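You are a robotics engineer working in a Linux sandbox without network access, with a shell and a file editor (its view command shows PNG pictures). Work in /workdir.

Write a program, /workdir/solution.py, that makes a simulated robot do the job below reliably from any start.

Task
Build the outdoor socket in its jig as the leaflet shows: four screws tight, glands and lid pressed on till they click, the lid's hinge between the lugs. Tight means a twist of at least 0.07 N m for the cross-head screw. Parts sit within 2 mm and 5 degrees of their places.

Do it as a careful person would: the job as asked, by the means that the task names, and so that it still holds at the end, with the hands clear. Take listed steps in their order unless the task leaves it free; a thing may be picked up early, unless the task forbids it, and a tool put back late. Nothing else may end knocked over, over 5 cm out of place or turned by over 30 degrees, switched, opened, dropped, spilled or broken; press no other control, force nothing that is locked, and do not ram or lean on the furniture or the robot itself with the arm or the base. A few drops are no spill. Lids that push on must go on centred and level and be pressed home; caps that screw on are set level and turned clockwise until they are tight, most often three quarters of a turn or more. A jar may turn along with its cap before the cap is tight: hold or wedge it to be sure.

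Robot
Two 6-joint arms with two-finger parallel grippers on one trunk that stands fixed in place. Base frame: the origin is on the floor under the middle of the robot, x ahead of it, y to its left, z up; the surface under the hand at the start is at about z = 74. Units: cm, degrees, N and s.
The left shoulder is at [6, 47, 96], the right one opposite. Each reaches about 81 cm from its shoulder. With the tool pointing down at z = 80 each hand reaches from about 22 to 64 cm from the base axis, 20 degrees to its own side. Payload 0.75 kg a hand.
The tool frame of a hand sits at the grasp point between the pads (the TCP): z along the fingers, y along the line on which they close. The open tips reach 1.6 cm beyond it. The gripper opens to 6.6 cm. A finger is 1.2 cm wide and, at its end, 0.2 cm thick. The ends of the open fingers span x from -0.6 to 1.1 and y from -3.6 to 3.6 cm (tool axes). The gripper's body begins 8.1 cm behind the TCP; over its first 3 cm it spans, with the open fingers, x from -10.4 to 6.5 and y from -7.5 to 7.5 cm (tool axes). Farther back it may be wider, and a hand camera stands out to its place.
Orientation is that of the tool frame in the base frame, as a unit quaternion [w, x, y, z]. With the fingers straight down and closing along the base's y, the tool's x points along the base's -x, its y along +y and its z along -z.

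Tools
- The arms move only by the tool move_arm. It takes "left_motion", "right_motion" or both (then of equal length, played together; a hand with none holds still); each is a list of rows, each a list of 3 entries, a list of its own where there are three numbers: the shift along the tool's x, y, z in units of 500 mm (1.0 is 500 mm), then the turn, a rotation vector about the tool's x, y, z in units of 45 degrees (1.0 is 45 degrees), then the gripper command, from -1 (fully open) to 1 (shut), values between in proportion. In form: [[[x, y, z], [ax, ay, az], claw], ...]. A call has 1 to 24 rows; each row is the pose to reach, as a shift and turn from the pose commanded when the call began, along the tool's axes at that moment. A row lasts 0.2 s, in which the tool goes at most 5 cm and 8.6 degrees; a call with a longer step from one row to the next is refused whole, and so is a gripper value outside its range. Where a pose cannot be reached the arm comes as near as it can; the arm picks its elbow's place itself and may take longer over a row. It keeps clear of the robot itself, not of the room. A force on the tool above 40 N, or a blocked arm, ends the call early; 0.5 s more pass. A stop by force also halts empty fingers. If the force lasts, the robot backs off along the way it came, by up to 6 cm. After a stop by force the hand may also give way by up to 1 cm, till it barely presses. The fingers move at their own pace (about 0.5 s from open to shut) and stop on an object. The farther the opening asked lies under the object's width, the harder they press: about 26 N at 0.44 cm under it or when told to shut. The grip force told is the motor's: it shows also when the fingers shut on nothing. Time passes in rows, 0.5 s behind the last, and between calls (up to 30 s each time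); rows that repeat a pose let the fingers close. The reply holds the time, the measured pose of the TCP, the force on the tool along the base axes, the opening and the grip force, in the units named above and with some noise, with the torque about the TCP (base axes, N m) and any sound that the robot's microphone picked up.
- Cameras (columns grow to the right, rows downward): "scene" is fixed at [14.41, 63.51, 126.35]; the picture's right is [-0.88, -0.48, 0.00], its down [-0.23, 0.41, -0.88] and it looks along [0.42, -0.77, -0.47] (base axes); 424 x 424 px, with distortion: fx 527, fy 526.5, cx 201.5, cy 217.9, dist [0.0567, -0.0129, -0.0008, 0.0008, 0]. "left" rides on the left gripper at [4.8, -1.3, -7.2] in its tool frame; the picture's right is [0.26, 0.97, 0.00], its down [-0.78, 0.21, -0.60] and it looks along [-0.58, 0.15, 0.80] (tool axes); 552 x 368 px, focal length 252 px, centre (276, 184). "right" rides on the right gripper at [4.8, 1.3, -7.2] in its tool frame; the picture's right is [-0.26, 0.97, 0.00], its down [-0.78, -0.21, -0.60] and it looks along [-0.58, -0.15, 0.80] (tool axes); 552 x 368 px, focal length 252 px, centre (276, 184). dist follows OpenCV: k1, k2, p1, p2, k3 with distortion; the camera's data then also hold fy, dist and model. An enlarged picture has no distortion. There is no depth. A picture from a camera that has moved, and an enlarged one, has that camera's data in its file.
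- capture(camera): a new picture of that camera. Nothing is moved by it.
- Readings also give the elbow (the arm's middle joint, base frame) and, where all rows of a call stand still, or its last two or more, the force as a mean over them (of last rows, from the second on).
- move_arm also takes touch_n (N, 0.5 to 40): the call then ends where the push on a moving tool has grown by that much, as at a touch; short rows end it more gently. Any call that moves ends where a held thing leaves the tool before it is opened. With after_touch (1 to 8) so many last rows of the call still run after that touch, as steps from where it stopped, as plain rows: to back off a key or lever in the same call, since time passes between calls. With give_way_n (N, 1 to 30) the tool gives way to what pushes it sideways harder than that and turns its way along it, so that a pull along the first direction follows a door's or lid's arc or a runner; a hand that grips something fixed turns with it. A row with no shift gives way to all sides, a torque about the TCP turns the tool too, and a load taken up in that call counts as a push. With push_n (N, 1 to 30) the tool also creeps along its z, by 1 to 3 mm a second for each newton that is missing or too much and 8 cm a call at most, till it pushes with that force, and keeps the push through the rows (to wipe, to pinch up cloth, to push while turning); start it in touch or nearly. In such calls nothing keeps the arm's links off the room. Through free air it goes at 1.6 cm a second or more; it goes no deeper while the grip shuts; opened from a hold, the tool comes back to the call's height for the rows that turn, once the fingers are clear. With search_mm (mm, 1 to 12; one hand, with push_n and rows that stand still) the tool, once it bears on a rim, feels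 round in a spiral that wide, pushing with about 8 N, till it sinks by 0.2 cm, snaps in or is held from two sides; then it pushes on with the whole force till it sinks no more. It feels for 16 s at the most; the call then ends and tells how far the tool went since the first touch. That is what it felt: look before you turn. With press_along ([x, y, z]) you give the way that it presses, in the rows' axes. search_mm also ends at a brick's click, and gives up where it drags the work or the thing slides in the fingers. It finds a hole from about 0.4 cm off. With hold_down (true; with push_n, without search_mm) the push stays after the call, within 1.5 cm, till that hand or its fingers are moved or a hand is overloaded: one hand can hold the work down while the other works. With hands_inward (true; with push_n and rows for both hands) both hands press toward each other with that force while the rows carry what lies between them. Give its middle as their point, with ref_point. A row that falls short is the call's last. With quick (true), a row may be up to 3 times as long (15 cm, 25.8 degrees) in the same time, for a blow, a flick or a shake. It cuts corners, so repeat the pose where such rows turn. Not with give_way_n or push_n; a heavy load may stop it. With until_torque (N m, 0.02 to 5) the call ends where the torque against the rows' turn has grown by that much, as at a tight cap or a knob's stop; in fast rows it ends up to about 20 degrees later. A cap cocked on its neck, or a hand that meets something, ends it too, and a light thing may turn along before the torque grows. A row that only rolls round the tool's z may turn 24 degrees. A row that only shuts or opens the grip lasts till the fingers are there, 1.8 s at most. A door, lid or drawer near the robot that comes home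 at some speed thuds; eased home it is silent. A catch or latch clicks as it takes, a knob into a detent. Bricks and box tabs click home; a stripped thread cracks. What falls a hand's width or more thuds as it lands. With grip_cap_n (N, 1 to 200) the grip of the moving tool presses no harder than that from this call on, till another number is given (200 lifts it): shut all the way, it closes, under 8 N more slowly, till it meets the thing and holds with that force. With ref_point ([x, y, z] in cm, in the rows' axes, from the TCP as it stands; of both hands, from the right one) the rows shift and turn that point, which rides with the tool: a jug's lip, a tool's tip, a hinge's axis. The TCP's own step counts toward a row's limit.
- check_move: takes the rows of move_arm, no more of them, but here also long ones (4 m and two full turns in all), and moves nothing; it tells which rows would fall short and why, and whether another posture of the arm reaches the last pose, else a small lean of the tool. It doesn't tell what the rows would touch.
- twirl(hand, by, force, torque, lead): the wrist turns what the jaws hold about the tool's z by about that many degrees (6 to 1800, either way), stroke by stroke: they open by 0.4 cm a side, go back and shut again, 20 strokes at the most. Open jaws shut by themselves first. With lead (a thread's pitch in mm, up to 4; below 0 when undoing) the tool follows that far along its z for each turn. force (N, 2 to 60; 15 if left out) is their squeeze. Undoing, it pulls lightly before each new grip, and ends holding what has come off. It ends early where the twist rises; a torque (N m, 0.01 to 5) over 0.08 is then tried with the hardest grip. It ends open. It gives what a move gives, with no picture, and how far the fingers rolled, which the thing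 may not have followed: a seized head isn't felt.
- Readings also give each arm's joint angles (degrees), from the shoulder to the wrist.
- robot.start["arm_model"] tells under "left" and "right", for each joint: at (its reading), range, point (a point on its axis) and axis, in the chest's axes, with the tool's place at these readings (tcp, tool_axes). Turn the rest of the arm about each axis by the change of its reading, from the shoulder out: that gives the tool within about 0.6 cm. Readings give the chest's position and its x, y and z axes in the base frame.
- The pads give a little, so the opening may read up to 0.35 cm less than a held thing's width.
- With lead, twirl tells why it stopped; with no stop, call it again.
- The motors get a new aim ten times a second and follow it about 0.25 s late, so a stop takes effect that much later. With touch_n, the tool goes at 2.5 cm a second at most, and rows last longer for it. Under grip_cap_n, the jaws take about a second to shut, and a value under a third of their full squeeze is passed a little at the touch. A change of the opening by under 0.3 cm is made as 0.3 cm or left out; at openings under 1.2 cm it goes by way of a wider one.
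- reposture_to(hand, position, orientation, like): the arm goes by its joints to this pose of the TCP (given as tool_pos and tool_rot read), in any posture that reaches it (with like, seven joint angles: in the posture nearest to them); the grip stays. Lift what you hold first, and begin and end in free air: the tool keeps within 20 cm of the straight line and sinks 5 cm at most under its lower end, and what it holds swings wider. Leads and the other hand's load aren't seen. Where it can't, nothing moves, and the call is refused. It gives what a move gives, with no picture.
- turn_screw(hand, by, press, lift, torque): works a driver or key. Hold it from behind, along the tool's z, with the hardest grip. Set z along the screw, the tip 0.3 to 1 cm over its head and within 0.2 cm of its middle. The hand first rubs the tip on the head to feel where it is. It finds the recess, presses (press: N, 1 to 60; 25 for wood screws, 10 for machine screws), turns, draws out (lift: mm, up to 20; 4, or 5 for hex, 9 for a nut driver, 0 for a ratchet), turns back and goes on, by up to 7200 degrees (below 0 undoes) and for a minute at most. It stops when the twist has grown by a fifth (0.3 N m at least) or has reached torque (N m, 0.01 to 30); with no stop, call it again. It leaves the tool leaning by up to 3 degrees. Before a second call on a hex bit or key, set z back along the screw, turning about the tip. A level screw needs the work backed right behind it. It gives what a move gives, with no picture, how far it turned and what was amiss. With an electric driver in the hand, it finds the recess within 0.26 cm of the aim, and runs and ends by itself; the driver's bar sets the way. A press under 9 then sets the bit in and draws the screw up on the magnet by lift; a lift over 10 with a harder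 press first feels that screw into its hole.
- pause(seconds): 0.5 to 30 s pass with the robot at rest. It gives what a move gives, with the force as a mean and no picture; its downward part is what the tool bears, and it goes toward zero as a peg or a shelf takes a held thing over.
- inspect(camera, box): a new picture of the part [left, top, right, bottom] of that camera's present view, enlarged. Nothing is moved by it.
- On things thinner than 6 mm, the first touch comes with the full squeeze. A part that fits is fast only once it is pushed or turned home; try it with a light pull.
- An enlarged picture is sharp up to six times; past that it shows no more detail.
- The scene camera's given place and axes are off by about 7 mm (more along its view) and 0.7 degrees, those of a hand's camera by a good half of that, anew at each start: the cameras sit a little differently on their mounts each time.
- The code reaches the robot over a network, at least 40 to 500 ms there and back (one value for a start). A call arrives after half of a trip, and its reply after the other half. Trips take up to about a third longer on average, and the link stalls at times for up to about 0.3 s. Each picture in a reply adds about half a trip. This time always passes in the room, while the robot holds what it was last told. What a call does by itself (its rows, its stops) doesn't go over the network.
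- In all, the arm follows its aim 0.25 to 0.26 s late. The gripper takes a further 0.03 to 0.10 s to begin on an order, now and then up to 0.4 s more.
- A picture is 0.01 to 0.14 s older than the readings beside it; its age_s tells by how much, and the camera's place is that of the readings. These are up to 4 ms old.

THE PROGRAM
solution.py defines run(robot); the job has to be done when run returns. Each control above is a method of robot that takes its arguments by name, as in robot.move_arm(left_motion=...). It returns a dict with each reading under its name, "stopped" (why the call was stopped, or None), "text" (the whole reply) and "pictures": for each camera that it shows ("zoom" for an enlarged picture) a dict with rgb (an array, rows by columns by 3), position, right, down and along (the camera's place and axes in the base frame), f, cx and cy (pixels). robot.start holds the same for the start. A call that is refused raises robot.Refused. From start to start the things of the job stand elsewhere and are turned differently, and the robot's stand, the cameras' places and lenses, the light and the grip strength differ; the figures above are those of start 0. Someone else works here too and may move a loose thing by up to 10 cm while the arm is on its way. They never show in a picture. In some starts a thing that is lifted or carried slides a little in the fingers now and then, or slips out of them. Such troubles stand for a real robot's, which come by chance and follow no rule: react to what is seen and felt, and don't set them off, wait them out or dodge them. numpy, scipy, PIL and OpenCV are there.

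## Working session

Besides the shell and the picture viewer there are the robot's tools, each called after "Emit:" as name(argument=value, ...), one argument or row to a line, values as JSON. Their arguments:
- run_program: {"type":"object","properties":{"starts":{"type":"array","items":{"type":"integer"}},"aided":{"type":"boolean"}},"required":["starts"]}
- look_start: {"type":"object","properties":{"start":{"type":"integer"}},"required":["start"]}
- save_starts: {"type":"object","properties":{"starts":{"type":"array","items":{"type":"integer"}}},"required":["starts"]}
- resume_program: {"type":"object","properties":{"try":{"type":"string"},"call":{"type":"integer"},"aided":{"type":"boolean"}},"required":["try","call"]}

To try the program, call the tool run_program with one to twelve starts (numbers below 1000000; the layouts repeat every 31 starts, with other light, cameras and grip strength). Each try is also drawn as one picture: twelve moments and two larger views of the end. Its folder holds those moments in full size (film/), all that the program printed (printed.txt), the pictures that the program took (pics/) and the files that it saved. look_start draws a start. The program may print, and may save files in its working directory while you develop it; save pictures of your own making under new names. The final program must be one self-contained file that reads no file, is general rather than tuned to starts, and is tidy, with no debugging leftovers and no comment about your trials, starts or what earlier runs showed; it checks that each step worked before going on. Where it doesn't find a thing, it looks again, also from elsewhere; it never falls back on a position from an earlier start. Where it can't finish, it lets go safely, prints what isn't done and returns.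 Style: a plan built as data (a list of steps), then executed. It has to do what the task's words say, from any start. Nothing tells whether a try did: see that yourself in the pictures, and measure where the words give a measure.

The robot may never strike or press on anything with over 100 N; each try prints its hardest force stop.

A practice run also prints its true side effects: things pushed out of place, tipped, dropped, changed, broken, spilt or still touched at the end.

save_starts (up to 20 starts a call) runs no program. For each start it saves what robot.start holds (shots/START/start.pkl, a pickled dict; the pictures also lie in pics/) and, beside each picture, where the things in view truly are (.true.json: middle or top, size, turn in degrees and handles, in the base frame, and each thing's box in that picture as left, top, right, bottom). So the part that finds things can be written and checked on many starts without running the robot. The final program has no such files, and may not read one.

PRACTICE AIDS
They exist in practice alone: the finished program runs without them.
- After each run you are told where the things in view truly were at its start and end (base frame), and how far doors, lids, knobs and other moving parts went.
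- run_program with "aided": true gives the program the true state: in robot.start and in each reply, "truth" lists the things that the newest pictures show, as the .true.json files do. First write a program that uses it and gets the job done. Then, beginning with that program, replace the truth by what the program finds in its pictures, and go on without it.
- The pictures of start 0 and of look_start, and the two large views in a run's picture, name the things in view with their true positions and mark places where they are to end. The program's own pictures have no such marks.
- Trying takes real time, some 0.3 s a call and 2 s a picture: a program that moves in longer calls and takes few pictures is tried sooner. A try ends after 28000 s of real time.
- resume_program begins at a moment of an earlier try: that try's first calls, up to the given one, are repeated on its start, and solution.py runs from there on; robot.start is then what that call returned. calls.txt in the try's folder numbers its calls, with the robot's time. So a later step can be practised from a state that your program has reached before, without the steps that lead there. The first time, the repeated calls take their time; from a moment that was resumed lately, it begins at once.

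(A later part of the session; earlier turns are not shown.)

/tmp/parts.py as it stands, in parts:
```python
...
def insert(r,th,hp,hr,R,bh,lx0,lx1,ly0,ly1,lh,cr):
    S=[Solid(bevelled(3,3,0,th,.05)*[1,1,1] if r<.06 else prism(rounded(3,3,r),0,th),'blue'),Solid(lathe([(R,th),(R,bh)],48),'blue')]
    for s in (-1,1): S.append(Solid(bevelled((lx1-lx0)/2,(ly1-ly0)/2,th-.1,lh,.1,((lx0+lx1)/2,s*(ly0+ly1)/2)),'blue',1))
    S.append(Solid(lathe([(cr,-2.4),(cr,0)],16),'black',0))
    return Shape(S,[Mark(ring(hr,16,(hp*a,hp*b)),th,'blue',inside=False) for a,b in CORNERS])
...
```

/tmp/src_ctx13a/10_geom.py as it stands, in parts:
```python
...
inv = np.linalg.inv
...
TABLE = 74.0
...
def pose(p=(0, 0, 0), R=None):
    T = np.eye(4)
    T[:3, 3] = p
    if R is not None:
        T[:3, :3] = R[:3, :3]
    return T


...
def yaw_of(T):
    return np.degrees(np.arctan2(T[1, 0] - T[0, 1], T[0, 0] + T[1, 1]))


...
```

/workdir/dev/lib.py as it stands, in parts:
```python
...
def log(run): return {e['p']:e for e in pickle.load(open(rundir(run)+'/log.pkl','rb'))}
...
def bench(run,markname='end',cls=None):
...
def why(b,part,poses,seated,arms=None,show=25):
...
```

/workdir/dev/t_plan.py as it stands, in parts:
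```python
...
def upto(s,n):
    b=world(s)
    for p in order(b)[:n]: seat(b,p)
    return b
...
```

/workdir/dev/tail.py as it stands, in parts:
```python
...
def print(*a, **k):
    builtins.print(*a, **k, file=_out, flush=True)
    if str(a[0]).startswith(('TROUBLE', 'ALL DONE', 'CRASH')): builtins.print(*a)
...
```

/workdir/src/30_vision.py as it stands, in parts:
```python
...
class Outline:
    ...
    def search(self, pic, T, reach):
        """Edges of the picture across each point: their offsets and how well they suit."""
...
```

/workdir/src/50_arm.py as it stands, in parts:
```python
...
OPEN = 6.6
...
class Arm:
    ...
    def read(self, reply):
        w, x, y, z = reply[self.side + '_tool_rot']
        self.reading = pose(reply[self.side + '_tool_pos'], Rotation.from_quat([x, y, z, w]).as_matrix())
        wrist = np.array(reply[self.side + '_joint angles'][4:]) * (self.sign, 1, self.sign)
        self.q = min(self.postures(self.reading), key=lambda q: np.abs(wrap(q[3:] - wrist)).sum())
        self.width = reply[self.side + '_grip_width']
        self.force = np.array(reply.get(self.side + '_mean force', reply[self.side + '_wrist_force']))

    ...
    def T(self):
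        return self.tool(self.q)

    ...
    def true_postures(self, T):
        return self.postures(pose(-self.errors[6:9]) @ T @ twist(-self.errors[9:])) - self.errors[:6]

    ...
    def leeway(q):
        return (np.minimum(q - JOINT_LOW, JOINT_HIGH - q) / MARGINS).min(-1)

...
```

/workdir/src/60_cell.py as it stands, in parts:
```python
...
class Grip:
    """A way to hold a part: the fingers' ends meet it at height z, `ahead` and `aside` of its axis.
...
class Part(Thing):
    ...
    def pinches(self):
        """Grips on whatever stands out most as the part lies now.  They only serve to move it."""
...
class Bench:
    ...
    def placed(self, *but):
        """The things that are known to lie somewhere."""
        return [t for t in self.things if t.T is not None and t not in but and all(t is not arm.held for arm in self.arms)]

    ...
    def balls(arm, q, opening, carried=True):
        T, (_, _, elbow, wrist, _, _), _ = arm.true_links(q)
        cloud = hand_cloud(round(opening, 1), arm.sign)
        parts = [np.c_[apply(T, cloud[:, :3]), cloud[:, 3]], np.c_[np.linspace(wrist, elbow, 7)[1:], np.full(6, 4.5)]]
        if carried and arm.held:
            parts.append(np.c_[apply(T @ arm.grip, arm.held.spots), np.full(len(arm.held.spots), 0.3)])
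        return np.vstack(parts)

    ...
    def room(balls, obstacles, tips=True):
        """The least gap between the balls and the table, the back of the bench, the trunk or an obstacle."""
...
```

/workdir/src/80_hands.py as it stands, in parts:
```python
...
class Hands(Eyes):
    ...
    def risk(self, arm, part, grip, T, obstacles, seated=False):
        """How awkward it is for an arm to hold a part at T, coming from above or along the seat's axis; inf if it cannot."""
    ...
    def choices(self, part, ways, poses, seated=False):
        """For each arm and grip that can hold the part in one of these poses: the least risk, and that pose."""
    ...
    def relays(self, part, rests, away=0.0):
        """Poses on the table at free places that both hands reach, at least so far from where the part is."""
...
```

```bash
cd /workdir && grep -A1 " sees " runs/059_start27/dev.txt | grep -v '^--' | head -70 | cut -c1-190; python3 - <<'EOF'
import re,glob,collections,numpy as np
S=collections.defaultdict(list)
for f in glob.glob('/workdir/runs/059_*/dev.txt'):
    L=open(f).read().split('\n'); name=None
    for l in L:
        m=re.search(r'sees (.*) (\d\.\d\d) n',l)
        if m: name=m[1]; sc=float(m[2])
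        if l.startswith('    chi'): S[name].append((float(l.split()[1]),sc))
for k,v in S.items():
    v=np.array(v); print(k,len(v),np.percentile(v[:,0],[50,90,99,100]).round(1),np.percentile(v[:,1],[0,5,50]))
EOF
```

```text
  [15 p5] r sees jig 0.67 n996 reach 1.0 d [ 0.12  0.05 -0.13] [ 0.1 -0.1 -0. ]
    chi 5.3 [-0.03 -0.    0.06  3.11  2.06 -3.33] [0.03 0.01 0.05 0.15 0.15 0.1 ] [-0.3 -0.2 -0.2  3.4 -1.   3.2  0.  -0.   0. ]
  [18 p6] r sees jig 0.65 n736 reach 2.4 d [-0.02  0.01  0.03] [-0.   0.1  0. ]
    chi 0.4 [ 0.02 -0.01 -0.03  0.02 -0.11 -0.04] [0.03 0.01 0.05 0.18 0.19 0.12] [-0.2 -0.2 -0.2  3.3 -1.   3.2 -0.  -0.   0. ]
  [23 p7] l sees jig 0.73 n674 reach 6.3 d [-0.16 -0.52  0.05] [-1.1  3.1  4.7]
    chi 8.3 [ 0.16  0.56 -0.05  1.23 -3.05 -4.74] [0.02 0.03 0.06 0.19 0.18 0.14] [-0.4 -0.   0.   2.3 -1.7  4.5 -0.6  0.4 -0.1]
  [28 p8] r sees jig 0.64 n982 reach 0.4 d [ 0.03 -0.02  0.02] [-0.  -0.1 -0. ]
    chi 0.1 [-0.03  0.02 -0.02  0.03  0.06  0.01] [0.03 0.01 0.04 0.14 0.15 0.09] [-0.2 -0.2 -0.2  3.4 -1.   3.2 -0.  -0.   0. ]
  [30 p10] r sees stand 0.76 n760 reach 1.0 d [ 0.03 -0.05 -0.05] [-0.1  1.   0.2]
    chi 1.0 [ 0.    0.    0.05 -0.26  0.24  0.  ] [0.02 0.01 0.04 0.21 0.28 0.1 ] [-0.3 -0.2 -0.2  3.4 -1.   3.2 -0.   0.   0. ]
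  [31 p11] r sees electric driver 0.72 n483 reach 1.0 d [-0.27  0.06  0.04] [0.5 0.5 0.5]
    chi 4.6 [ 0.   -0.   -0.02 -0.86 -0.5  -0.  ] [0.08 0.05 0.04 0.16 0.29 0.18] [-0.2 -0.2 -0.2  3.3 -1.   3.2 -0.   0.   0. ]
  [32 p12] r sees box 0.34 n958 reach 1.0 d [-0.02  0.01 -0.38] [-0.5  1.5  2.4]
  [33 p13] r sees box 0.20 n476 reach 1.0 d [ 0.03 -1.62  0.79] [0.8 1.7 2.7]
  [34 p14] r sees insert 0.92 n719 reach 1.0 d [-0.06 -0.14  0.02] [ 1.  -0.2  0.1]
    chi 7.5 [ 0.   -0.    0.18  0.81  0.01  0.  ] [0.02 0.01 0.05 0.39 0.37 0.14] [-0.3 -0.2 -0.2  3.4 -0.9  3.2  0.   0.   0. ]
  [35 p15] r sees lid 0.81 n325 reach 1.0 d [-0.26 -0.58  0.32] [ 1.6 -1.1  1.1]
    chi 15.2 [-0.   -0.    0.1   0.28 -1.73 -0.  ] [0.06 0.   0.06 0.31 0.2  0.17] [-0.3 -0.2 -0.2  3.4 -0.9  3.2  0.   0.   0. ]
  [36 p16] r sees terminal strip 0.95 n215 reach 1.0 d [-4.51 -0.51  3.86] [ 2.7 -3.4  3.5]
    chi 1.4 [-0.   -0.    0.14  0.48 -0.07 -0.  ] [0.14 0.09 0.17 0.74 0.66 0.45] [-0.3 -0.2 -0.2  3.4 -0.9  3.2  0.   0.   0. ]
  [39 p17] r sees jig 0.63 n764 reach 0.8 d [0.18 0.1  0.11] [-0.2 -0.   0. ]
    chi 4.6 [-0.19 -0.1  -0.11  0.17  0.03 -0.01] [0.03 0.04 0.07 0.12 0.15 0.1 ] [-0.7 -0.3 -0.   3.4 -1.   2.8 -0.2  0.2 -0. ]
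  [41 p19] r sees gasket 0.34 n251 reach 1.0 d [ 0.01  0.22 -0.4 ] [ 0.7  1.1 -0.4]
  [45 p21] l sees box 0.89 n1010 reach 1.0 d [-0.   -0.04  0.11] [-0.6 -0.4 -0.4]
    chi 0.7 [ 0.    0.   -0.08  0.23 -0.21 -0.  ] [0.01 0.01 0.05 0.14 0.13 0.14] [-0.5 -0.   0.1  2.4 -1.8  4.5 -0.6  0.5 -0.1]
  [46 p22] l sees gasket 1.00 n389 reach 1.0 d [-0.52 -0.28  0.57] [-0.7 -0.4 11.2]
    chi 0.7 [-0.   -0.    0.15  0.09 -0.11  0.  ] [0.08 0.07 0.1  0.24 0.23 0.24] [-0.6 -0.   0.1  2.5 -1.8  4.4 -0.6  0.5 -0.1]
  [52 p23] r sees box 0.85 n706 reach 1.7 d [-0.13 -0.26  0.01] [ 0.1 -0.2  0. ]
    chi 0.3 [-0.   -0.   -0.01 -0.23  0.16  0.  ] [0.01 0.01 0.01 0.11 0.19 0.17] [-0.7 -0.3 -0.   3.4 -1.   2.8 -0.2  0.2  0. ]
  [54 p24] r sees box 0.72 n853 reach 0.8 d [-0.   -0.    0.02] [0.  0.1 0.1]
    chi 0.1 [ 0.   -0.   -0.02  0.   -0.06 -0.  ] [0.01 0.01 0.01 0.09 0.16 0.16] [-0.7 -0.3 -0.   3.4 -1.   2.8 -0.2  0.2  0. ]
  [56 p25] r sees box 0.70 n855 reach 0.7 d [ 0.02  0.01 -0.03] [-0.   0.1  0. ]
    chi 0.2 [-0.   -0.    0.03  0.05 -0.05  0.  ] [0.01 0.01 0.01 0.09 0.17 0.16] [-0.7 -0.3 -0.   3.4 -1.   2.8 -0.2  0.2  0. ]
  [58 p26] r sees box 0.72 n852 reach 0.7 d [-0.01 -0.03  0.  ] [ 0.1 -0.  -0. ]
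    chi 0.1 [ 0.   -0.   -0.   -0.11 -0.05 -0.  ] [0.01 0.01 0.01 0.09 0.16 0.16] [-0.7 -0.3 -0.   3.4 -1.   2.8 -0.2  0.2  0. ]
  [60 p27] r sees box 0.77 n829 reach 0.7 d [-0.03 -0.01 -0.  ] [-0.1  0.1 -0.1]
    chi 0.2 [-0.   -0.    0.    0.17 -0.07  0.  ] [0.01 0.01 0.01 0.09 0.16 0.15] [-0.7 -0.3 -0.   3.4 -1.   2.8 -0.2  0.2  0. ]
  [66 p28] r sees box 0.74 n910 reach 0.3 d [0.03 0.05 0.03] [ 0.  -0.1  0. ]
[66] pick (True, 5.9, array([ 0.01,  0.01, -0.03, -0.32, -0.03,  0.06]))
  [69 p29] r sees jig 0.64 n524 reach 0.5 d [-0.03 -0.11  0.1 ] [-0.1  0.1 -0.3]
    chi 2.6 [ 0.03  0.11 -0.1   0.08 -0.1   0.27] [0.03 0.02 0.04 0.12 0.12 0.1 ] [-0.7 -0.3 -0.1  3.4 -0.9  2.8 -0.2  0.2 -0.1]
  [72 p30] r sees box 0.70 n876 reach 0.2 d [-0.01  0.11 -0.31] [ 1.7 -0.  -0.2]
  [73 p31] r sees jig 1.00 n38 reach 0.3 d [-0.08  0.08  0.06] [ 0.1 -0.  -0. ]
  line up [-0.29  0.17  1.02] [ 1.4  0.4 -0.6]
  [80 p32] r sees box 0.69 n890 reach 0.2 d [-0.    0.01 -0.  ] [ 0.  0. -0.]
  [81 p33] r sees jig 1.00 n54 reach 0.3 d [-0.04  0.05  0.09] [0.  0.1 0. ]
    chi 1.5 [ 0.04 -0.05 -0.09 -0.   -0.11 -0.02] [0.06 0.24 0.13 2.2  1.22 0.94] [-0.8 -0.2 -0.2  3.3 -0.9  2.7 -0.3  0.2 -0.1]
  [102 p34] r sees jig 0.79 n455 reach 0.2 d [-0.03 -0.01 -0.01] [-0.  -0.1 -0.1]
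    chi 0.9 [0.03 0.01 0.01 0.02 0.09 0.05] [0.01 0.02 0.01 0.17 0.09 0.11] [-0.8 -0.3 -0.2  3.3 -0.8  2.7 -0.3  0.2 -0.1]
  [103 p35] r sees box 0.82 n906 reach 0.6 d [ 0.02  0.01 -0.05] [ 0.2 -0.1 -0. ]
  misfit box [ 0.02  0.01 -0.05  0.17 -0.07 -0.03]
  [108 p36] r sees electric driver 0.86 n282 reach 1.9 d [ 0.06 -0.23 -0.18] [-0.6  0.1  0.9]
    chi 1.9 [-0.    0.    0.18  0.59 -0.24  0.  ] [0.13 0.04 0.05 0.12 0.45 0.27] [-0.7 -0.2 -0.4  3.3 -0.7  2.8 -0.3  0.2 -0.2]
  [110 p37] r sees electric driver 0.92 n263 reach 0.7 d [0.13 0.03 0.06] [ 0.3 -0.7 -0. ]
    chi 1.7 [-0.   -0.   -0.06 -0.06  0.72 -0.  ] [0.12 0.03 0.04 0.1  0.42 0.6 ] [-0.7 -0.2 -0.3  3.3 -0.7  2.8 -0.3  0.2 -0.1]
  [112 p38] r sees electric driver 0.93 n271 reach 0.6 d [ 0.15  0.06 -0.02] [ 0.1 -0.4 -0.1]
    chi 0.5 [ 0.    0.    0.02  0.05  0.4  -0.  ] [0.11 0.03 0.05 0.1  0.36 0.59] [-0.7 -0.2 -0.3  3.3 -0.7  2.8 -0.2  0.2 -0.1]
  [117 p39] r sees electric driver 0.82 n486 reach 0.6 d [0.09 0.1  0.04] [ 0.2 -0.4 -0.2]
[117] clearing (array([ 62.71, -10.36,  73.99]), array([57.8 ,  7.99, 74.69]))
  [132 p40] r sees hole in the tool block 0.92 n86 reach 1.6 d [-0.45 -0.06 -0.09] [ 0.  -0.1 -0. ]
  [133 p41] r sees electric driver 0.81 n490 reach 0.2 d [ 0.01  0.   -0.  ] [ 0.  -0.1 -0.1]
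  [134 p42] r sees hole in the tool block 0.92 n87 reach 0.5 d [-0.01 -0.03 -0.04] [ 0. -0.  0.]
  line up [ 0.47 -0.39  1.33] [-0.4  0.1 -0.7]
  [136 p43] r sees electric driver 0.80 n485 reach 0.2 d [ 0.02  0.01 -0.  ] [ 0.1 -0.1  0. ]
  [137 p44] r sees hole in the tool block 0.92 n72 reach 0.4 d [ 0.03  0.06 -0.03] [0. 0. 0.]
  line up [ 0.01  0.03 -0.02] [ 0.  -0.1  0. ]
  [163 p45] r sees electric driver 0.88 n281 reach 1.5 d [-0.07 -0.07 -0.02] [-0.1  0.8  2.1]
    chi 1.3 [-0.   -0.    0.02 -0.03 -0.76  0.  ] [0.13 0.04 0.05 0.12 0.44 0.23] [-0.7 -0.2 -0.3  3.3 -0.7  2.8 -0.3  0.2 -0.1]
  [165 p46] r sees electric driver 0.90 n260 reach 0.7 d [-0.07 -0.03 -0.01] [ 0.1  0.1 -0.7]
    chi 0.1 [-0.    0.    0.01 -0.07 -0.11 -0.  ] [0.12 0.03 0.04 0.1  0.41 0.66] [-0.7 -0.2 -0.3  3.3 -0.7  2.8 -0.3  0.2 -0.1]
jig 334 [ 1.6  6.6 15.5 17.9] [0.4   0.55  0.725]
stand 33 [0.5 2.9 3.7 3.8] [0.67  0.722 0.8  ]
box 22 [0.3 3.6 6.1 6.4] [0.7   0.72  0.855]
insert 13 [ 1.3  9.7 10.9 11.1] [0.84  0.864 0.91 ]
lid 38 [ 0.6  6.4 16.3 17. ] [0.73  0.784 0.88 ]
electric driver 43 [0.7 4.5 8.1 8.1] [0.72  0.784 0.92 ]
gasket 32 [0.1 0.7 1.8 1.9] [0.9    0.9055 0.97  ]
terminal strip 66 [0.1 1.  2.4 3.2] [0.7   0.865 0.96 ]
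right gland 11 [0.7 1.7 4.1 4.4] [0.89  0.895 0.95 ]
left gland 23 [0.3 1.2 6.8 8.3] [0.67  0.672 0.74 ]
```

```bash
cd /workdir && awk '/^STEP 18/,0' runs/059_start19/dev.txt | grep -v chi | cut -c1-170 | head -90
```

```text
STEP 18 put the driver back
  [908 p247] r sees hole in the tool block 0.96 n85 reach 1.5 d [-0.47 -0.17 -0.08] [ 0.  -0.1 -0. ]
  [909 p248] r sees electric driver 0.84 n498 reach 0.2 d [ 0.06 -0.01  0.  ] [-0.  -0.2 -0.2]
  [910 p249] r sees hole in the tool block 0.95 n85 reach 0.3 d [ 0.01  0.01 -0.01] [-0.  0.  0.]
  line up [0.54 0.32 1.83] [ 0.9 -0.2  0.1]
[915] settle (array([ 0.07, -0.05,  0.16]), array([ 0.12,  0.03, -0.21]))
  [916 p250] r sees electric driver 0.80 n499 reach 0.2 d [ 0.02  0.   -0.01] [ 0.  -0.1 -0. ]
  [917 p251] r sees hole in the tool block 0.95 n73 reach 0.3 d [ 0.04 -0.03 -0.  ] [-0.   0.2 -0. ]
  line up [0.05 0.02 0.15] [ 0.1 -0.1 -0.2]
   feel left 6.95 short 6.97 [0.01 0.08 6.97] [-0.3  0.5 -0.2]
   feel left 6.55 short 6.61 [-0.03  0.02  6.61] [0.2 0.7 0.1]
   feel left 6.15 short 6.12 [-0.05  0.06  6.12] [-0.6  0.4 -0.3]
   feel left 5.75 short 5.75 [-0.    0.08  5.75] [ 0.   0.4 -0.1]
   feel left 5.35 short 5.41 [-0.    0.09  5.41] [-0.4  0.4 -0.3]
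   feel left 4.95 short 4.86 [0.   0.1  4.86] [-0.7 -0.1 -0.5]
   feel left 4.55 short 4.60 [0.06 0.12 4.6 ] [-0.7 -0.6  0.3]
   feel left 4.15 short 4.22 [0.07 0.1  4.22] [-0.1 -0.2 -0. ]
   feel left 3.75 short 3.80 [0.04 0.11 3.8 ] [ 0.  -0.2  0.1]
   feel left 3.35 short 3.36 [-0.01  0.08  3.36] [-0.6 -0.5  0.2]
   feel left 2.95 short 2.89 [0.01 0.09 2.89] [-0.1  0.3 -0. ]
   feel left 2.55 short 2.35 [-0.07  0.07  2.35] [-0.3 -0.  -0.3]
   feel left 2.15 short 2.08 [-0.01  0.07  2.08] [-0.7  0.  -0.3]
   feel left 1.75 short 1.66 [-0.08  0.06  1.66] [-0.4  0.3 -0.3]
   feel left 1.35 short 1.33 [-0.04  0.03  1.33] [ 0.1  0.4 -0.4]
   feel left 0.95 short 0.93 [-0.04  0.04  0.93] [0.4 0.3 0.2]
   feel left 0.55 short 0.59 [-0.08 -0.01  0.59] [ 0.2  0.  -0. ]
   feel left 0.15 short 0.23 [-0.05 -0.02  0.23] [0.6 0.4 0.6]
   feel left -0.25 short -0.05 [-0.03  0.01 -0.05] [-1.2 -0.5  2.5]
   feel left -0.65 short -0.07 [ 0.12  0.09 -0.07] [-3.5 -2.   6.5]
[939] jaws (6.6, 6.57)
CPU 1
MARK s19 call 940 clock 1707.0
STEP 19 press the lid on
[940] plan None
[941] jaws (6.0, 5.97)
  [944 p252] r sees electric driver 0.82 n292 reach 1.4 d [-0.15  0.09 -0.05] [ 0.  -1.   3.4]
  [946 p253] r sees electric driver 0.90 n266 reach 0.5 d [ 0.11 -0.06  0.01] [ 0.1 -0.6 -1.1]
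  [948 p254] r sees electric driver 0.92 n280 reach 0.5 d [0.18 0.04 0.02] [ 0.1 -0.4 -0.9]
[951] settle (array([-0.06, -0.02, -0.01]), array([ 0.19, -0.13,  0.16]))
[953] jaws (0, 4.17)
  [955 p255] r sees electric driver 0.80 n484 reach 0.6 d [ 0.2   0.05 -0.07] [ 0.3 -0.6 -1.4]
[955] clearing (array([62.23,  6.2 , 73.99]), array([62.99,  9.09, 74.57]))
  [958 p256] r sees electric driver 0.84 n491 reach 0.2 d [ 0.01 -0.01 -0.  ] [-0.1 -0.   0.1]
  [959 p257] r sees lid 0.91 n207 reach 1.4 d [ 0.01 -0.02  0.1 ] [-2.8 -1.4 -2.2]
  [965 p258] r sees lid 0.93 n214 reach 2.4 d [-0.49 -2.11 -0.05] [2.1 2.3 1.7]
  [967] STOPPED stopped in row 11 (right hand): the arm was blocked; the commanded pose is now the measured one
TROUBLE in 19 press the lid on : the right arm was stopped on its way: stopped in row 11 (right hand): the arm was blocked; the commanded pose is now the measured one
  [970 p259] r sees hole in the tool block 0.88 n73 reach 1.6 d [-0.18 -0.21 -0.08] [0. 0. 0.]
  [971 p260] r sees electric driver 0.83 n493 reach 0.2 d [-0.09 -0.   -0.01] [-0.   0.3 -0. ]
  [972 p261] r sees hole in the tool block 0.94 n69 reach 0.4 d [ 0.02  0.02 -0.  ] [ 0.  0. -0.]
  line up [-0.59  0.24  1.82] [1.  0.1 0.6]
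[977] settle (array([ 0.  ,  0.07, -0.03]), array([ 0.12,  0.24, -0.02]))
  [978 p262] r sees electric driver 0.82 n490 reach 0.2 d [-0.04  0.    0.01] [0.  0.2 0. ]
  [979 p263] r sees hole in the tool block 0.92 n70 reach 0.3 d [-0.01 -0.01 -0.01] [ 0. -0.  0.]
  line up [-0.09  0.11 -0.02] [0.1 0.4 0. ]
   feel left 6.78 short 6.75 [-0.02 -0.09  6.75] [-0.3 -0.3  0.1]
   feel left 6.38 short 6.42 [ 0.04 -0.05  6.42] [-0.1 -0.6  0.1]
   feel left 5.98 short 6.00 [ 0.01 -0.06  6.  ] [-0.1 -0.2 -0. ]
   feel left 5.58 short 5.41 [-0.01 -0.05  5.41] [-0.7 -0.6  0.1]
   feel left 5.18 short 5.05 [-0.01 -0.02  5.05] [-0.9 -0.5 -0.1]
   feel left 4.78 short 4.65 [-0.01 -0.02  4.65] [-0.6 -0.5  0.3]
   feel left 4.38 short 4.28 [ 0.02 -0.03  4.28] [-0.6 -0.4  0.1]
   feel left 3.98 short 3.90 [ 0.01 -0.01  3.9 ] [-0.3 -0.2  0.1]
   feel left 3.58 short 3.47 [ 0.03 -0.01  3.47] [-0.8  0.1  0.2]
   feel left 3.18 short 3.10 [-0.   -0.02  3.1 ] [-0.6 -0.4  0.2]
   feel left 2.78 short 2.64 [ 0.02 -0.03  2.64] [-0.6 -0.4  0.1]
   feel left 2.38 short 2.35 [ 0.05 -0.05  2.35] [-0.5 -0.5  0.3]
   feel left 1.98 short 1.88 [-0.   -0.08  1.88] [-1.  -0.7  0.4]
   feel left 1.58 short 1.59 [-0.01 -0.07  1.59] [-0.8 -0.6  0.5]
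   feel left 1.18 short 1.13 [-0.07 -0.09  1.13] [-1.  -1.1  0.9]
   feel left 0.78 short 0.67 [-0.06 -0.08  0.67] [-0.8 -1.   0.7]
   feel left 0.38 short 0.29 [-0.05 -0.1   0.29] [-1.2 -0.9  0.9]
   feel left -0.02 short -0.00 [-0.06 -0.11 -0.  ] [-1.3 -1.   0.7]
   feel left -0.42 short -0.02 [ 0.07 -0.11 -0.02] [-4.5 -2.3  4.9]
[1000] jaws (6.6, 6.57)
[1001] plan None
[1002] jaws (6.0, 5.97)
  [1005 p264] r sees electric driver 0.93 n281 reach 1.4 d [ 0.03 -0.14 -0.07] [-0.8 -0.2  0.6]
  [1007 p265] r sees electric driver 0.99 n261 reach 0.5 d [-0.01 -0.01 -0.01] [-0.1  0.1  0.1]
  [1009 p266] r sees electric driver 0.96 n278 reach 0.5 d [-0.    0.01  0.01] [-0.1  0.2  0. ]
[1010] settle (array([-0.1 ,  0.08, -0.05]), array([ 0.01,  0.1 , -0.06]))
[1012] jaws (0, 4.17)
  [1014 p267] r sees electric driver 0.85 n489 reach 0.6 d [ 0.03  0.04 -0.  ] [-0.1 -0.   0.2]
[1014] clearing (array([62.38,  6.4 , 74.01]), array([63.15,  9.29, 74.58]))
  [1017 p268] r sees electric driver 0.78 n492 reach 0.2 d [ 0.  0. -0.] [ 0. -0. -0.]
  [1018 p269] r sees lid 0.90 n148 reach 1.4 d [0.69 0.04 0.04] [-1.4 -2.2 -0.3]
TROUBLE in 19 press the lid on : the right arm cannot go straight to where it should
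  [1023 p270] r sees hole in the tool block 0.95 n87 reach 1.6 d [-0.56 -0.27 -0.1 ] [ 0.1 -0.1 -0. ]
  [1024 p271] r sees electric driver 0.89 n493 reach 0.2 d [-0.01  0.   -0.  ] [0. 0. 0.]
  [1025 p272] r sees hole in the tool block 0.93 n87 reach 0.4 d [0.02 0.02 0.  ] [ 0.1 -0.  -0. ]
```

```bash
cd /workdir && export OMP_NUM_THREADS=1 OPENBLAS_NUM_THREADS=1 && (ONLY=box,strip,gasket,insert,lid python3 dev/t_plan.py $(seq 0 15) > /tmp/p1.txt 2>&1 & ONLY=box,strip,gasket,insert,lid python3 dev/t_plan.py $(seq 16 30) > /tmp/p2.txt 2>&1; wait); cat /tmp/p1.txt /tmp/p2.txt | grep -E "FAIL|Error|Trouble" | cut -c1-200; cat > /tmp/t.py <<'EOF'
import sys; sys.path.insert(0,'/workdir/dev')
from t_plan import *
b=upto(19,10); p=b.lid
print(b.left.shoulder,b.left.upper,b.left.fore,b.left.hand,p.T[:3,3])
why(b,p,[p.T],False,show=10)
for lean in (36,44,52,58,64,70):
    for fl in (True,False):
        g=Grip(5.3,OPEN,0.35,-36,lean,fl,0,0,0); T=pose(p.T[:3,3])@g.T; q=b.left.true_postures(T)[0]
        B=b.balls(b.left,q,OPEN,False)
        print(lean,fl,q.round(0),b.left.leeway(q).round(1),(B[:,2]-B[:,3]-TABLE)[B[:,3]>0].min().round(2),(B[:,2]-TABLE)[B[:,3]==0].min().round(2))
EOF
python3 /tmp/t.py
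```

```text
 3 insert FAIL at [65. -5.] rake to [62.  6. 76.] 1s [0.9] | l L36F z0.75 d0.0 ->(29 -6) z[-0.2 -0.5 -0.8] r0.8 2s [0.7] | r L22F z0.75 d0.0 ->(55 -10) z[ 0.4  0.1 -0.9] r1.1 1s
 9 lid    FAIL at [59. -5.] rake to [58.  0. 75.] 1s [1.4] | l L36F z0.35 d0.0 ->(35 0) z[-0.3 -0.5 -0.8] r0.9 1s [0.5] | r L0F z0.35 d0.0 ->(50 -15) z[ 0.  0. -1.] r1.0 1s
10 termin FAIL at [61.  2.] rake to [61. 11. 75.] 2s [1.4] | l L36F z1.17 d2.9 ->(32 0) z[-0.3 -0.5 -0.8] r0.8 1s [0.7] | r L12n z1.17 d0.7 ->(50 -5) z[ 0.2 -0.  -1. ] r2.8 1s
23 insert FAIL at [63.  0.] rake to [61.  5. 76.] 1s [1.1] | l L44F z0.75 d0.0 ->(50 -5) z[ 0.6 -0.3 -0.7] r1.5 0s
27 termin FAIL at [ 63. -11.] rake to [58.  6. 75.] 3s [0.9] | l L29F z0.60 d3.6 ->(29 3) z[-0.4 -0.2 -0.9] r0.7 1s [0.7] | r L12n z1.17 d0.7 ->(50 -5) z[ 0.2 -0.  -1. ] r2.8 1s
29 termin FAIL at [61. -4.] rake to [61.  7. 75.] 2s [1.7] | l L44n z1.17 d3.0 ->(29 -12) z[-0.  -0.7 -0.7] r1.0 1s [0.8] | r L12n z1.17 d0.7 ->(50 -5) z[ 0.2  0.  -1. ] r2.8 1s
[ 6.01 47.01 96.  ] 30.59033507498733 29.992512398930504 19.97455130910329 [61.8  6.3 74. ]
36 True [-36. -17.  44.   0.  27. 180.] -2.4 1.92 0.06
36 False [-36. -16.  41.   0.  29.  -0.] 6.9 3.16 0.06
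44 True [-36. -20.  53.   0.  12. 179.] -2.2 -0.1 0.01
44 False [-36. -19.  51.   0.  14.  -1.] 9.9 1.83 0.01
52 True [-36. -20.  60. 176.   2.   4.] -0.4 -2.12 -0.03
52 False [ -36.  -20.   58.  152.    0. -152.] 10.9 0.43 -0.03
58 True [-36. -19.  63. 179.  12.   1.] -2.2 -3.63 -0.06
58 False [ -36.  -20.   62.  179.   10. -179.] -2.2 -0.64 -0.06
64 True [-36. -18.  65. 180.  21.   0.] -2.3 -5.17 -0.09
64 False [ -36.  -19.   65.  180.   20. -180.] -2.3 -1.73 -0.09
70 True [-36. -16.  66. 180.  30.   0.] -2.3 -6.79 -0.11
70 False [ -36.  -17.   66.  180.   29. -180.] -2.4 -2.82 -0.11
```

```bash
cd /workdir && export OMP_NUM_THREADS=1 OPENBLAS_NUM_THREADS=1 && grep "^19 lid" /tmp/p2.txt; cat > /tmp/t.py <<'EOF'
import sys; sys.path.insert(0,'/workdir/dev')
from t_plan import *
b=bench('059_start19','s19'); p=b.lid
print(p.T[:3,3],yaw_of(p.T),b.left.errors.round(1),[(t.name,t.T[:2,3].round(1)) for t in b.placed()])
st=b.choices(p,p.grips,[p.T]); print(len(st)); pin=b.choices(p,p.pinches(),[p.T]); print(len(pin))
en=b.choices(p,p.grips,[b.jig.T@p.seat],True); print(len(en))
for (a,g),(r,T) in list(st.items())+list(pin.items()): print(a.side,g.lean,g.flipped,g.rough,round(r,2),(T@g.T)[:3,2].round(2))
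print(len(b.relays(p,p.rests[:1])))
for lean in (29,36,44,52):
  for h in (-56,-46,-36,-26,-16):
    for fl in (True,False):
        g=Grip(5.3,OPEN,0.35,h,lean,fl,0,0,0); T=pose(p.T[:3,3])@g.T; q=b.left.true_postures(T)[0]
        B=b.balls(b.left,q,OPEN,False)
        if b.left.leeway(q)>0: print(lean,h,fl,q.round(0),b.left.leeway(q).round(1),[round(b.room(B[w],b.placed(p),False),2) for w in (B[:,3]>0,B[:,3]==0)],b.risk(b.left,p,g,pose(p.T[:3,3]),b.placed(p)))
EOF
python3 /tmp/t.py; grep -n "TROUBLE" -B22 runs/059_start9/dev.txt | grep -v chi | cut -c1-160
```

```text
19 lid    [5.6] | l L52nR z0.50 d0.0 ->(29 -3) z[-0.2 -0.8 -0.6] r5.4 2s [0.9] | r L15n z0.35 d0.0 ->(50 -5) z[ 0.2  0.1 -1. ] r1.8 1s
[62.228  6.202 73.992] 63.9946192991298 [-0.3  0.4 -0.5  1.  -0.1 -2.1  0.1 -0.1  0.   0.   0.  -0.  -0.  -0.  -0. ] [('jig', array([50.8, -5.1])), ('stand', array([ 42.5, -22.3])), ('electric driver', array([ 59.4, -21.9])), ('box', array([50.8, -5.1])), ('insert', array([50.8, -5.1])), ('lid', array([62.2,  6.2])), ('gasket', array([50.8, -5.1])), ('terminal strip', array([50.8, -5.1])), ('right gland', array([50.8, -8.1])), ('left gland', array([50.8, -2.1])), ('screw 1', array([53.1, -2.8])), ('screw 2', array([53.1, -7.4])), ('screw 3', array([48.5, -2.8])), ('screw 4', array([48.5, -7.4])), ('tool block', array([ 59.4, -21.9])), ('gasket rest', array([44.2, 32.4]))]
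0
0
76
96
29 -46 True [ -34.  -11.   28.   -9.   45. -162.] 1.9 [np.float64(1.8), np.float64(2.32)] inf
29 -36 False [-36. -10.  24.  -1.  47.   2.] 0.4 [np.float64(1.36), np.float64(1.86)] inf
29 -26 True [-37. -11.  28.   7.  45. 166.] 1.9 [np.float64(1.42), np.float64(1.83)] inf
36 -56 True [ -31.  -14.   37.  -26.   36. -137.] 4.9 [np.float64(1.91), np.float64(2.31)] 1.1502598558599524
36 -56 False [-31. -13.  34. -24.  38.  41.] 3.8 [np.float64(3.15), np.float64(2.3)] 1.2414254962188684
36 -46 True [ -33.  -16.   41.  -15.   30. -155.] 6.9 [np.float64(1.91), np.float64(1.98)] 0.9770111808360002
36 -46 False [-34. -15.  38. -15.  32.  24.] 5.8 [np.float64(2.9), np.float64(2.14)] 0.962382644838248
36 -36 False [-36. -16.  39.  -1.  30.   2.] 6.4 [np.float64(1.66), np.float64(1.93)] 1.0685987847025835
36 -26 True [-38. -16.  41.  13.  30. 160.] 6.9 [np.float64(1.0), np.float64(1.89)] 1.2974548892175897
36 -26 False [-38. -15.  38.  12.  32. -19.] 5.8 [np.float64(0.97), np.float64(1.73)] 1.4072789090210776
36 -16 True [-40. -14.  37.  23.  36. 142.] 4.9 [np.float64(1.0), np.float64(1.45)] 1.5071633708067134
36 -16 False [-40. -13.  34.  22.  38. -36.] 3.8 [np.float64(0.98), np.float64(1.43)] 1.704268893622139
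44 -56 True [ -30.  -17.   47.  -45.   25. -118.] 7.6 [np.float64(-0.1), np.float64(2.5)] inf
44 -56 False [-30. -16.  45. -43.  27.  60.] 7.1 [np.float64(1.82), np.float64(2.38)] 1.0447769135450231
44 -46 True [ -33.  -19.   51.  -33.   17. -138.] 9.5 [np.float64(-0.1), np.float64(2.22)] inf
44 -46 False [-33. -18.  49. -30.  18.  39.] 9.0 [np.float64(1.82), np.float64(2.19)] 1.1194195396506754
44 -36 False [-36. -19.  50.  -1.  15.   2.] 9.6 [np.float64(1.82), np.float64(1.91)] 1.4659992899090128
44 -26 True [-38. -19.  51.  31.  17. 142.] 9.5 [np.float64(-0.1), np.float64(1.8)] inf
44 -26 False [-38. -18.  49.  28.  18. -35.] 9.0 [np.float64(1.4), np.float64(1.73)] 1.2664225974455914
44 -16 True [-41. -17.  47.  43.  25. 122.] 7.6 [np.float64(-0.1), np.float64(1.34)] inf
44 -16 False [-41. -16.  45.  41.  26. -55.] 7.2 [np.float64(0.38), np.float64(1.39)] 2.098176814202443
52 -56 True [-29. -17.  54. -78.  21. -85.] 8.2 [np.float64(-2.13), np.float64(2.68)] inf
52 -56 False [-30. -17.  52. -74.  21.  91.] 8.2 [np.float64(0.42), np.float64(2.58)] 4.662435054787913
52 -46 True [-32. -19.  58. -89.  11. -82.] 10.1 [np.float64(-2.13), np.float64(2.29)] inf
52 -46 False [-32. -19.  56. -81.  11.  90.] 10.1 [np.float64(0.42), np.float64(2.25)] 5.527323993013364
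52 -36 False [-36. -20.  58. -15.   0.  16.] 10.7 [np.float64(0.42), np.float64(1.92)] 6.53795407136651
52 -26 True [-39. -19.  58.  87.  10.  86.] 10.1 [np.float64(-2.13), np.float64(1.58)] inf
52 -26 False [-39. -19.  56.  79.  11. -86.] 10.1 [np.float64(0.42), np.float64(1.7)] 5.565517887032564
52 -16 True [-42. -17.  54.  76.  21.  89.] 8.2 [np.float64(-2.13), np.float64(1.22)] inf
52 -16 False [-42. -17.  52.  72.  21. -87.] 8.2 [np.float64(0.42), np.float64(1.22)] 4.735769545738569
599-  [598 p167] r sees screw 3 0.98 n221 reach 0.2 d [ 0.   -0.01 -0.01] [ 0. -0.  0.]
600-  [599 p168] r sees jig 0.57 n1221 reach 0.1 d [-0.    0.01 -0.01] [ 0.1  0.1 -0.1]
602-  line up [0.02 0.02 0.03] [ 0.  -0.1 -0. ]
603-   feel left 1.28 short 1.31 [0.02 0.02 1.31] [ 0.1 -0.2 -0.2]
604-   feel left 1.03 short 1.06 [0.03 0.06 1.06] [-0.2 -0.6 -0.2]
605-   feel left 0.78 short 0.81 [0.01 0.06 0.81] [ 0.  -0.3 -0.4]
606-   feel left 0.53 short 0.67 [0.   0.07 0.67] [-0.1 -0.7  0.2]
607-   feel left 0.28 short 0.44 [0.02 0.01 0.44] [-0.4 -0.6  0.9]
608-   feel left 0.03 short 0.08 [-0.03  0.05  0.08] [-0.  -0.4 -0. ]
609-   feel left -0.22 short -0.08 [-0.05 -0.   -0.08] [-0.3 -0.6  1.7]
610-[607] jaws (1.3, 1.29)
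611-[609] jaws (6.6, 6.6)
612-  [610 p169] r sees jig 0.59 n1623 reach 0.2 d [ 0.    0.02 -0.06] [-0.3 -0.2 -0. ]
614-  [611 p170] r sees screw 3 0.54 n132 reach 0.6 d [-0.08  0.01 -0.05] [-1.7 -3.1  0.2]
615-  [615 p171] r sees jig 0.84 n1338 reach 0.3 d [ 0.06 -0.03  0.04] [-0.3 -0.3  0.1]
617-  [616 p172] r sees screw 3 0.48 n125 reach 0.6 d [-0.02  0.01 -0.01] [0.4 0.1 0.1]
618-  [620 p173] r sees jig 0.73 n1304 reach 0.3 d [-0.05 -0.   -0.02] [-0.4 -0.2  0.1]
620-  [621 p174] r sees screw 3 0.55 n124 reach 0.6 d [-0.07  0.13 -0.04] [-6.8  0.7  0.2]
621:TROUBLE in 12 stand screw 3 in its hole : the screw 3 does not show in its place
```

```bash
cd /workdir && export OMP_NUM_THREADS=1 OPENBLAS_NUM_THREADS=1 && awk '/^STEP 19/,0' runs/059_start19/dev.txt | grep -v -E "chi|feel" | cut -c1-170 | tail -42; sed -n 965,969p runs/059_start19/calls.txt | cut -c1-300; cat > /tmp/t.py <<'EOF'
import sys; sys.path.insert(0,'/workdir/dev')
from lib import *
L=log('059_start19')
for p in range(255,300):
    if p in L: print(p,L[p]['name'],L[p]['q'].round(0),(L[p]['cam']@inv(L[p]['camera']))[:3,3].round(1))
EOF
python3 /tmp/t.py | head -50
```

```text
  [1017 p268] r sees electric driver 0.78 n492 reach 0.2 d [ 0.  0. -0.] [ 0. -0. -0.]
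  [1018 p269] r sees lid 0.90 n148 reach 1.4 d [0.69 0.04 0.04] [-1.4 -2.2 -0.3]
TROUBLE in 19 press the lid on : the right arm cannot go straight to where it should
  [1023 p270] r sees hole in the tool block 0.95 n87 reach 1.6 d [-0.56 -0.27 -0.1 ] [ 0.1 -0.1 -0. ]
  [1024 p271] r sees electric driver 0.89 n493 reach 0.2 d [-0.01  0.   -0.  ] [0. 0. 0.]
  [1025 p272] r sees hole in the tool block 0.93 n87 reach 0.4 d [0.02 0.02 0.  ] [ 0.1 -0.  -0. ]
  line up [0.39 0.26 1.28] [ 0.6  0.3 -0.2]
[1027] settle (array([-0.06,  0.01,  0.04]), array([-0.01, -0.09,  0.05]))
  [1028 p273] r sees electric driver 0.84 n492 reach 0.2 d [ 0.  0. -0.] [ 0. -0.  0.]
  [1029 p274] r sees hole in the tool block 0.97 n70 reach 0.3 d [ 0.04 -0.02 -0.01] [0.1 0.2 0. ]
  line up [-0.07  0.03  0.04] [-0.  -0.1  0. ]
[1051] jaws (6.6, 6.57)
[1052] plan None
[1053] jaws (6.0, 5.97)
  [1056 p275] r sees electric driver 0.89 n288 reach 1.4 d [ 0.02 -0.02 -0.07] [-0.7 -0.8  2.1]
  [1058 p276] r sees electric driver 0.93 n270 reach 0.6 d [ 0.01 -0.03  0.03] [ 0.  -0.2 -0.8]
  [1060 p277] r sees electric driver 0.95 n282 reach 0.5 d [-0.03 -0.06 -0.02] [-0.1  0.1 -0.6]
[1063] settle (array([-0.09, -0.04, -0.08]), array([-0.05, -0.08, -0.15]))
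[1065] jaws (0, 4.17)
  [1067 p278] r sees electric driver 0.84 n486 reach 0.6 d [ 0.11 -0.02  0.02] [ 0.1 -0.2 -0.9]
[1067] clearing (array([63.07,  6.45, 74.01]), array([63.83,  9.35, 74.59]))
  [1070 p279] r sees electric driver 0.78 n495 reach 0.2 d [ 0.01  0.01 -0.  ] [ 0. -0. -0.]
  [1071 p280] r sees lid 0.92 n164 reach 1.4 d [-0.02  0.04 -0.06] [ 0.1 -0.3  0.1]
  [1077 p281] r sees lid 0.90 n212 reach 2.4 d [-0.36 -1.98  0.03] [0.9 2.  1. ]
  [1080 p282] r sees electric driver 0.80 n487 reach 0.2 d [-0.03 -0.02 -0.  ] [-0.1  0.1 -0. ]
  [1081 p283] r sees lid 0.88 n178 reach 1.4 d [-0.07 -0.1   0.4 ] [-2.8 -0.1 -1.1]
  [1087 p284] r sees lid 0.87 n161 reach 2.4 d [ 0.55 -1.04 -0.25] [ 1.5  0.3 -1.6]
  [1090 p285] r sees electric driver 0.78 n495 reach 0.2 d [-0.01 -0.04  0.01] [-0.2  0.1 -0. ]
  [1091 p286] r sees lid 0.89 n147 reach 1.4 d [-0.35 -0.29  0.49] [-2.2  1.1 -3.8]
  [1097 p287] r sees lid 0.87 n152 reach 2.4 d [ 0.24 -1.35 -0.2 ] [ 0.5 -0.3  0.8]
  [1099] STOPPED stopped in row 5 (right hand): the force on the tool passed its limit at 54 N (the readings are from after the stop); the commanded pose is now the measu
TROUBLE in 19 press the lid on : the right arm was stopped on its way: stopped in row 5 (right hand): the force on the tool passed its limit at 54 N (the readings are fro
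  [1103 p288] r sees hole in the tool block 0.95 n82 reach 1.6 d [-0.56 -0.2  -0.12] [ 0.1 -0.1 -0. ]
  [1104 p289] r sees electric driver 0.87 n488 reach 0.2 d [-0.01 -0.01 -0.03] [-0.  0.  0.]
  [1105 p290] r sees hole in the tool block 0.95 n81 reach 0.4 d [ 0.02  0.01 -0.02] [ 0.1  0.  -0. ]
  line up [-0.58  0.79  2.17] [ 2.9  1.1 -0.1]
[1109] settle (array([-0.05, -0.08,  0.06]), array([0.19, 0.14, 0.06]))
  [1110 p291] r sees electric driver 0.83 n491 reach 0.2 d [-0.01  0.    0.01] [0.  0.  0.1]
  [1111 p292] r sees hole in the tool block 0.98 n69 reach 0.4 d [ 0.01 -0.02 -0.02] [ 0.1  0.  -0. ]
  line up [-0.1  -0.    0.07] [0.2 0.1 0.2]
TROUBLE in 19 press the lid on : the driver does not go into the tool block
MARK end call 1118 clock 1992.5
965 1749.8 s inspect
966 1750.5 s check_move
967 1753.3 s move_arm
968 1753.7 s check_move
969 1759.1 s move_arm
255 electric driver [  35.  -55.  100. -135.   45.  -33.] [ 57.6 -22.2  97.5]
256 electric driver [  50.  -25.   51. -118.   33.  -56.] [59.7  2.2 92.3]
257 lid [  50.  -25.   51. -118.   33.  -56.] [59.7  2.2 92.3]
258 lid [  51.  -16.   37. -104.   31.  -70.] [60.7  5.  90.6]
259 hole in the tool block [  38.  -57.   98. -124.   46.  -41.] [ 56.9 -22.1  99.1]
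260 electric driver [  38.  -57.   98. -124.   46.  -41.] [ 56.9 -22.1  99.1]
261 hole in the tool block [  38.  -57.   98. -124.   46.  -41.] [ 56.9 -22.1  99.1]
262 electric driver [  38.  -54.   97. -124.   48.  -40.] [ 57.5 -22.   97.2]
263 hole in the tool block [  38.  -54.   97. -124.   48.  -40.] [ 57.5 -22.   97.2]
264 electric driver [  46.  -50.  108. -124.   62.  -29.] [ 50.8 -21.7  91.2]
265 electric driver [  44.  -48.  105. -126.   61.  -29.] [ 52.9 -21.7  90.8]
266 electric driver [  42.  -46.  102. -127.   59.  -30.] [ 54.5 -21.9  90.6]
267 electric driver [  39.  -54.   97. -121.   48.  -44.] [ 57.1 -21.6  97.5]
268 electric driver [  50.  -24.   50. -116.   34.  -58.] [59.7  2.5 92. ]
269 lid [  50.  -24.   50. -116.   34.  -58.] [59.7  2.5 92. ]
270 hole in the tool block [  39.  -55.   97. -121.   48.  -42.] [ 57.3 -22.2  98.4]
271 electric driver [  39.  -55.   97. -121.   48.  -42.] [ 57.3 -22.2  98.4]
272 hole in the tool block [  39.  -55.   97. -121.   48.  -42.] [ 57.3 -22.2  98.4]
273 electric driver [  39.  -54.   98. -123.   50.  -40.] [ 56.8 -22.3  97.2]
274 hole in the tool block [  39.  -54.   98. -123.   50.  -40.] [ 56.8 -22.3  97.2]
275 electric driver [  46.  -50.  110. -125.   63.  -28.] [ 50.3 -22.3  91. ]
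276 electric driver [  43.  -49.  109. -131.   60.  -26.] [ 52.  -22.3  90.6]
277 electric driver [  41.  -48.  106. -131.   59.  -27.] [ 53.5 -22.3  90.4]
278 electric driver [  39.  -56.   99. -124.   49.  -41.] [ 56.3 -22.2  97.4]
279 electric driver [  50.  -23.   49. -116.   32.  -58.] [60.1  2.3 91.5]
280 lid [  50.  -23.   49. -116.   32.  -58.] [60.1  2.3 91.5]
281 lid [  51.  -14.   32. -101.   31.  -74.] [61.3  5.3 90.4]
282 electric driver [  49.  -22.   48. -115.   31.  -58.] [61.1  2.  91.2]
283 lid [  49.  -22.   48. -115.   31.  -58.] [61.1  2.  91.2]
284 lid [  51.  -14.   33. -102.   30.  -74.] [61.5  5.1 90.1]
285 electric driver [  37.  -16.   37.  -50.  -17. -136.] [64.6  2.9 89.5]
286 lid [  37.  -16.   37.  -50.  -17. -136.] [64.6  2.9 89.5]
287 lid [  39.  -16.   37.  -44.  -16. -141.] [63.7  4.2 90.2]
288 hole in the tool block [  41.  -58.   98. -116.   50.  -44.] [ 55.8 -22.3  99.3]
289 electric driver [  41.  -58.   98. -116.   50.  -44.] [ 55.8 -22.3  99.3]
290 hole in the tool block [  41.  -58.   98. -116.   50.  -44.] [ 55.8 -22.3  99.3]
291 electric driver [  41.  -54.   98. -119.   53.  -42.] [ 56.1 -22.4  97.1]
292 hole in the tool block [  41.  -54.   98. -119.   53.  -42.] [ 56.1 -22.4  97.1]
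```

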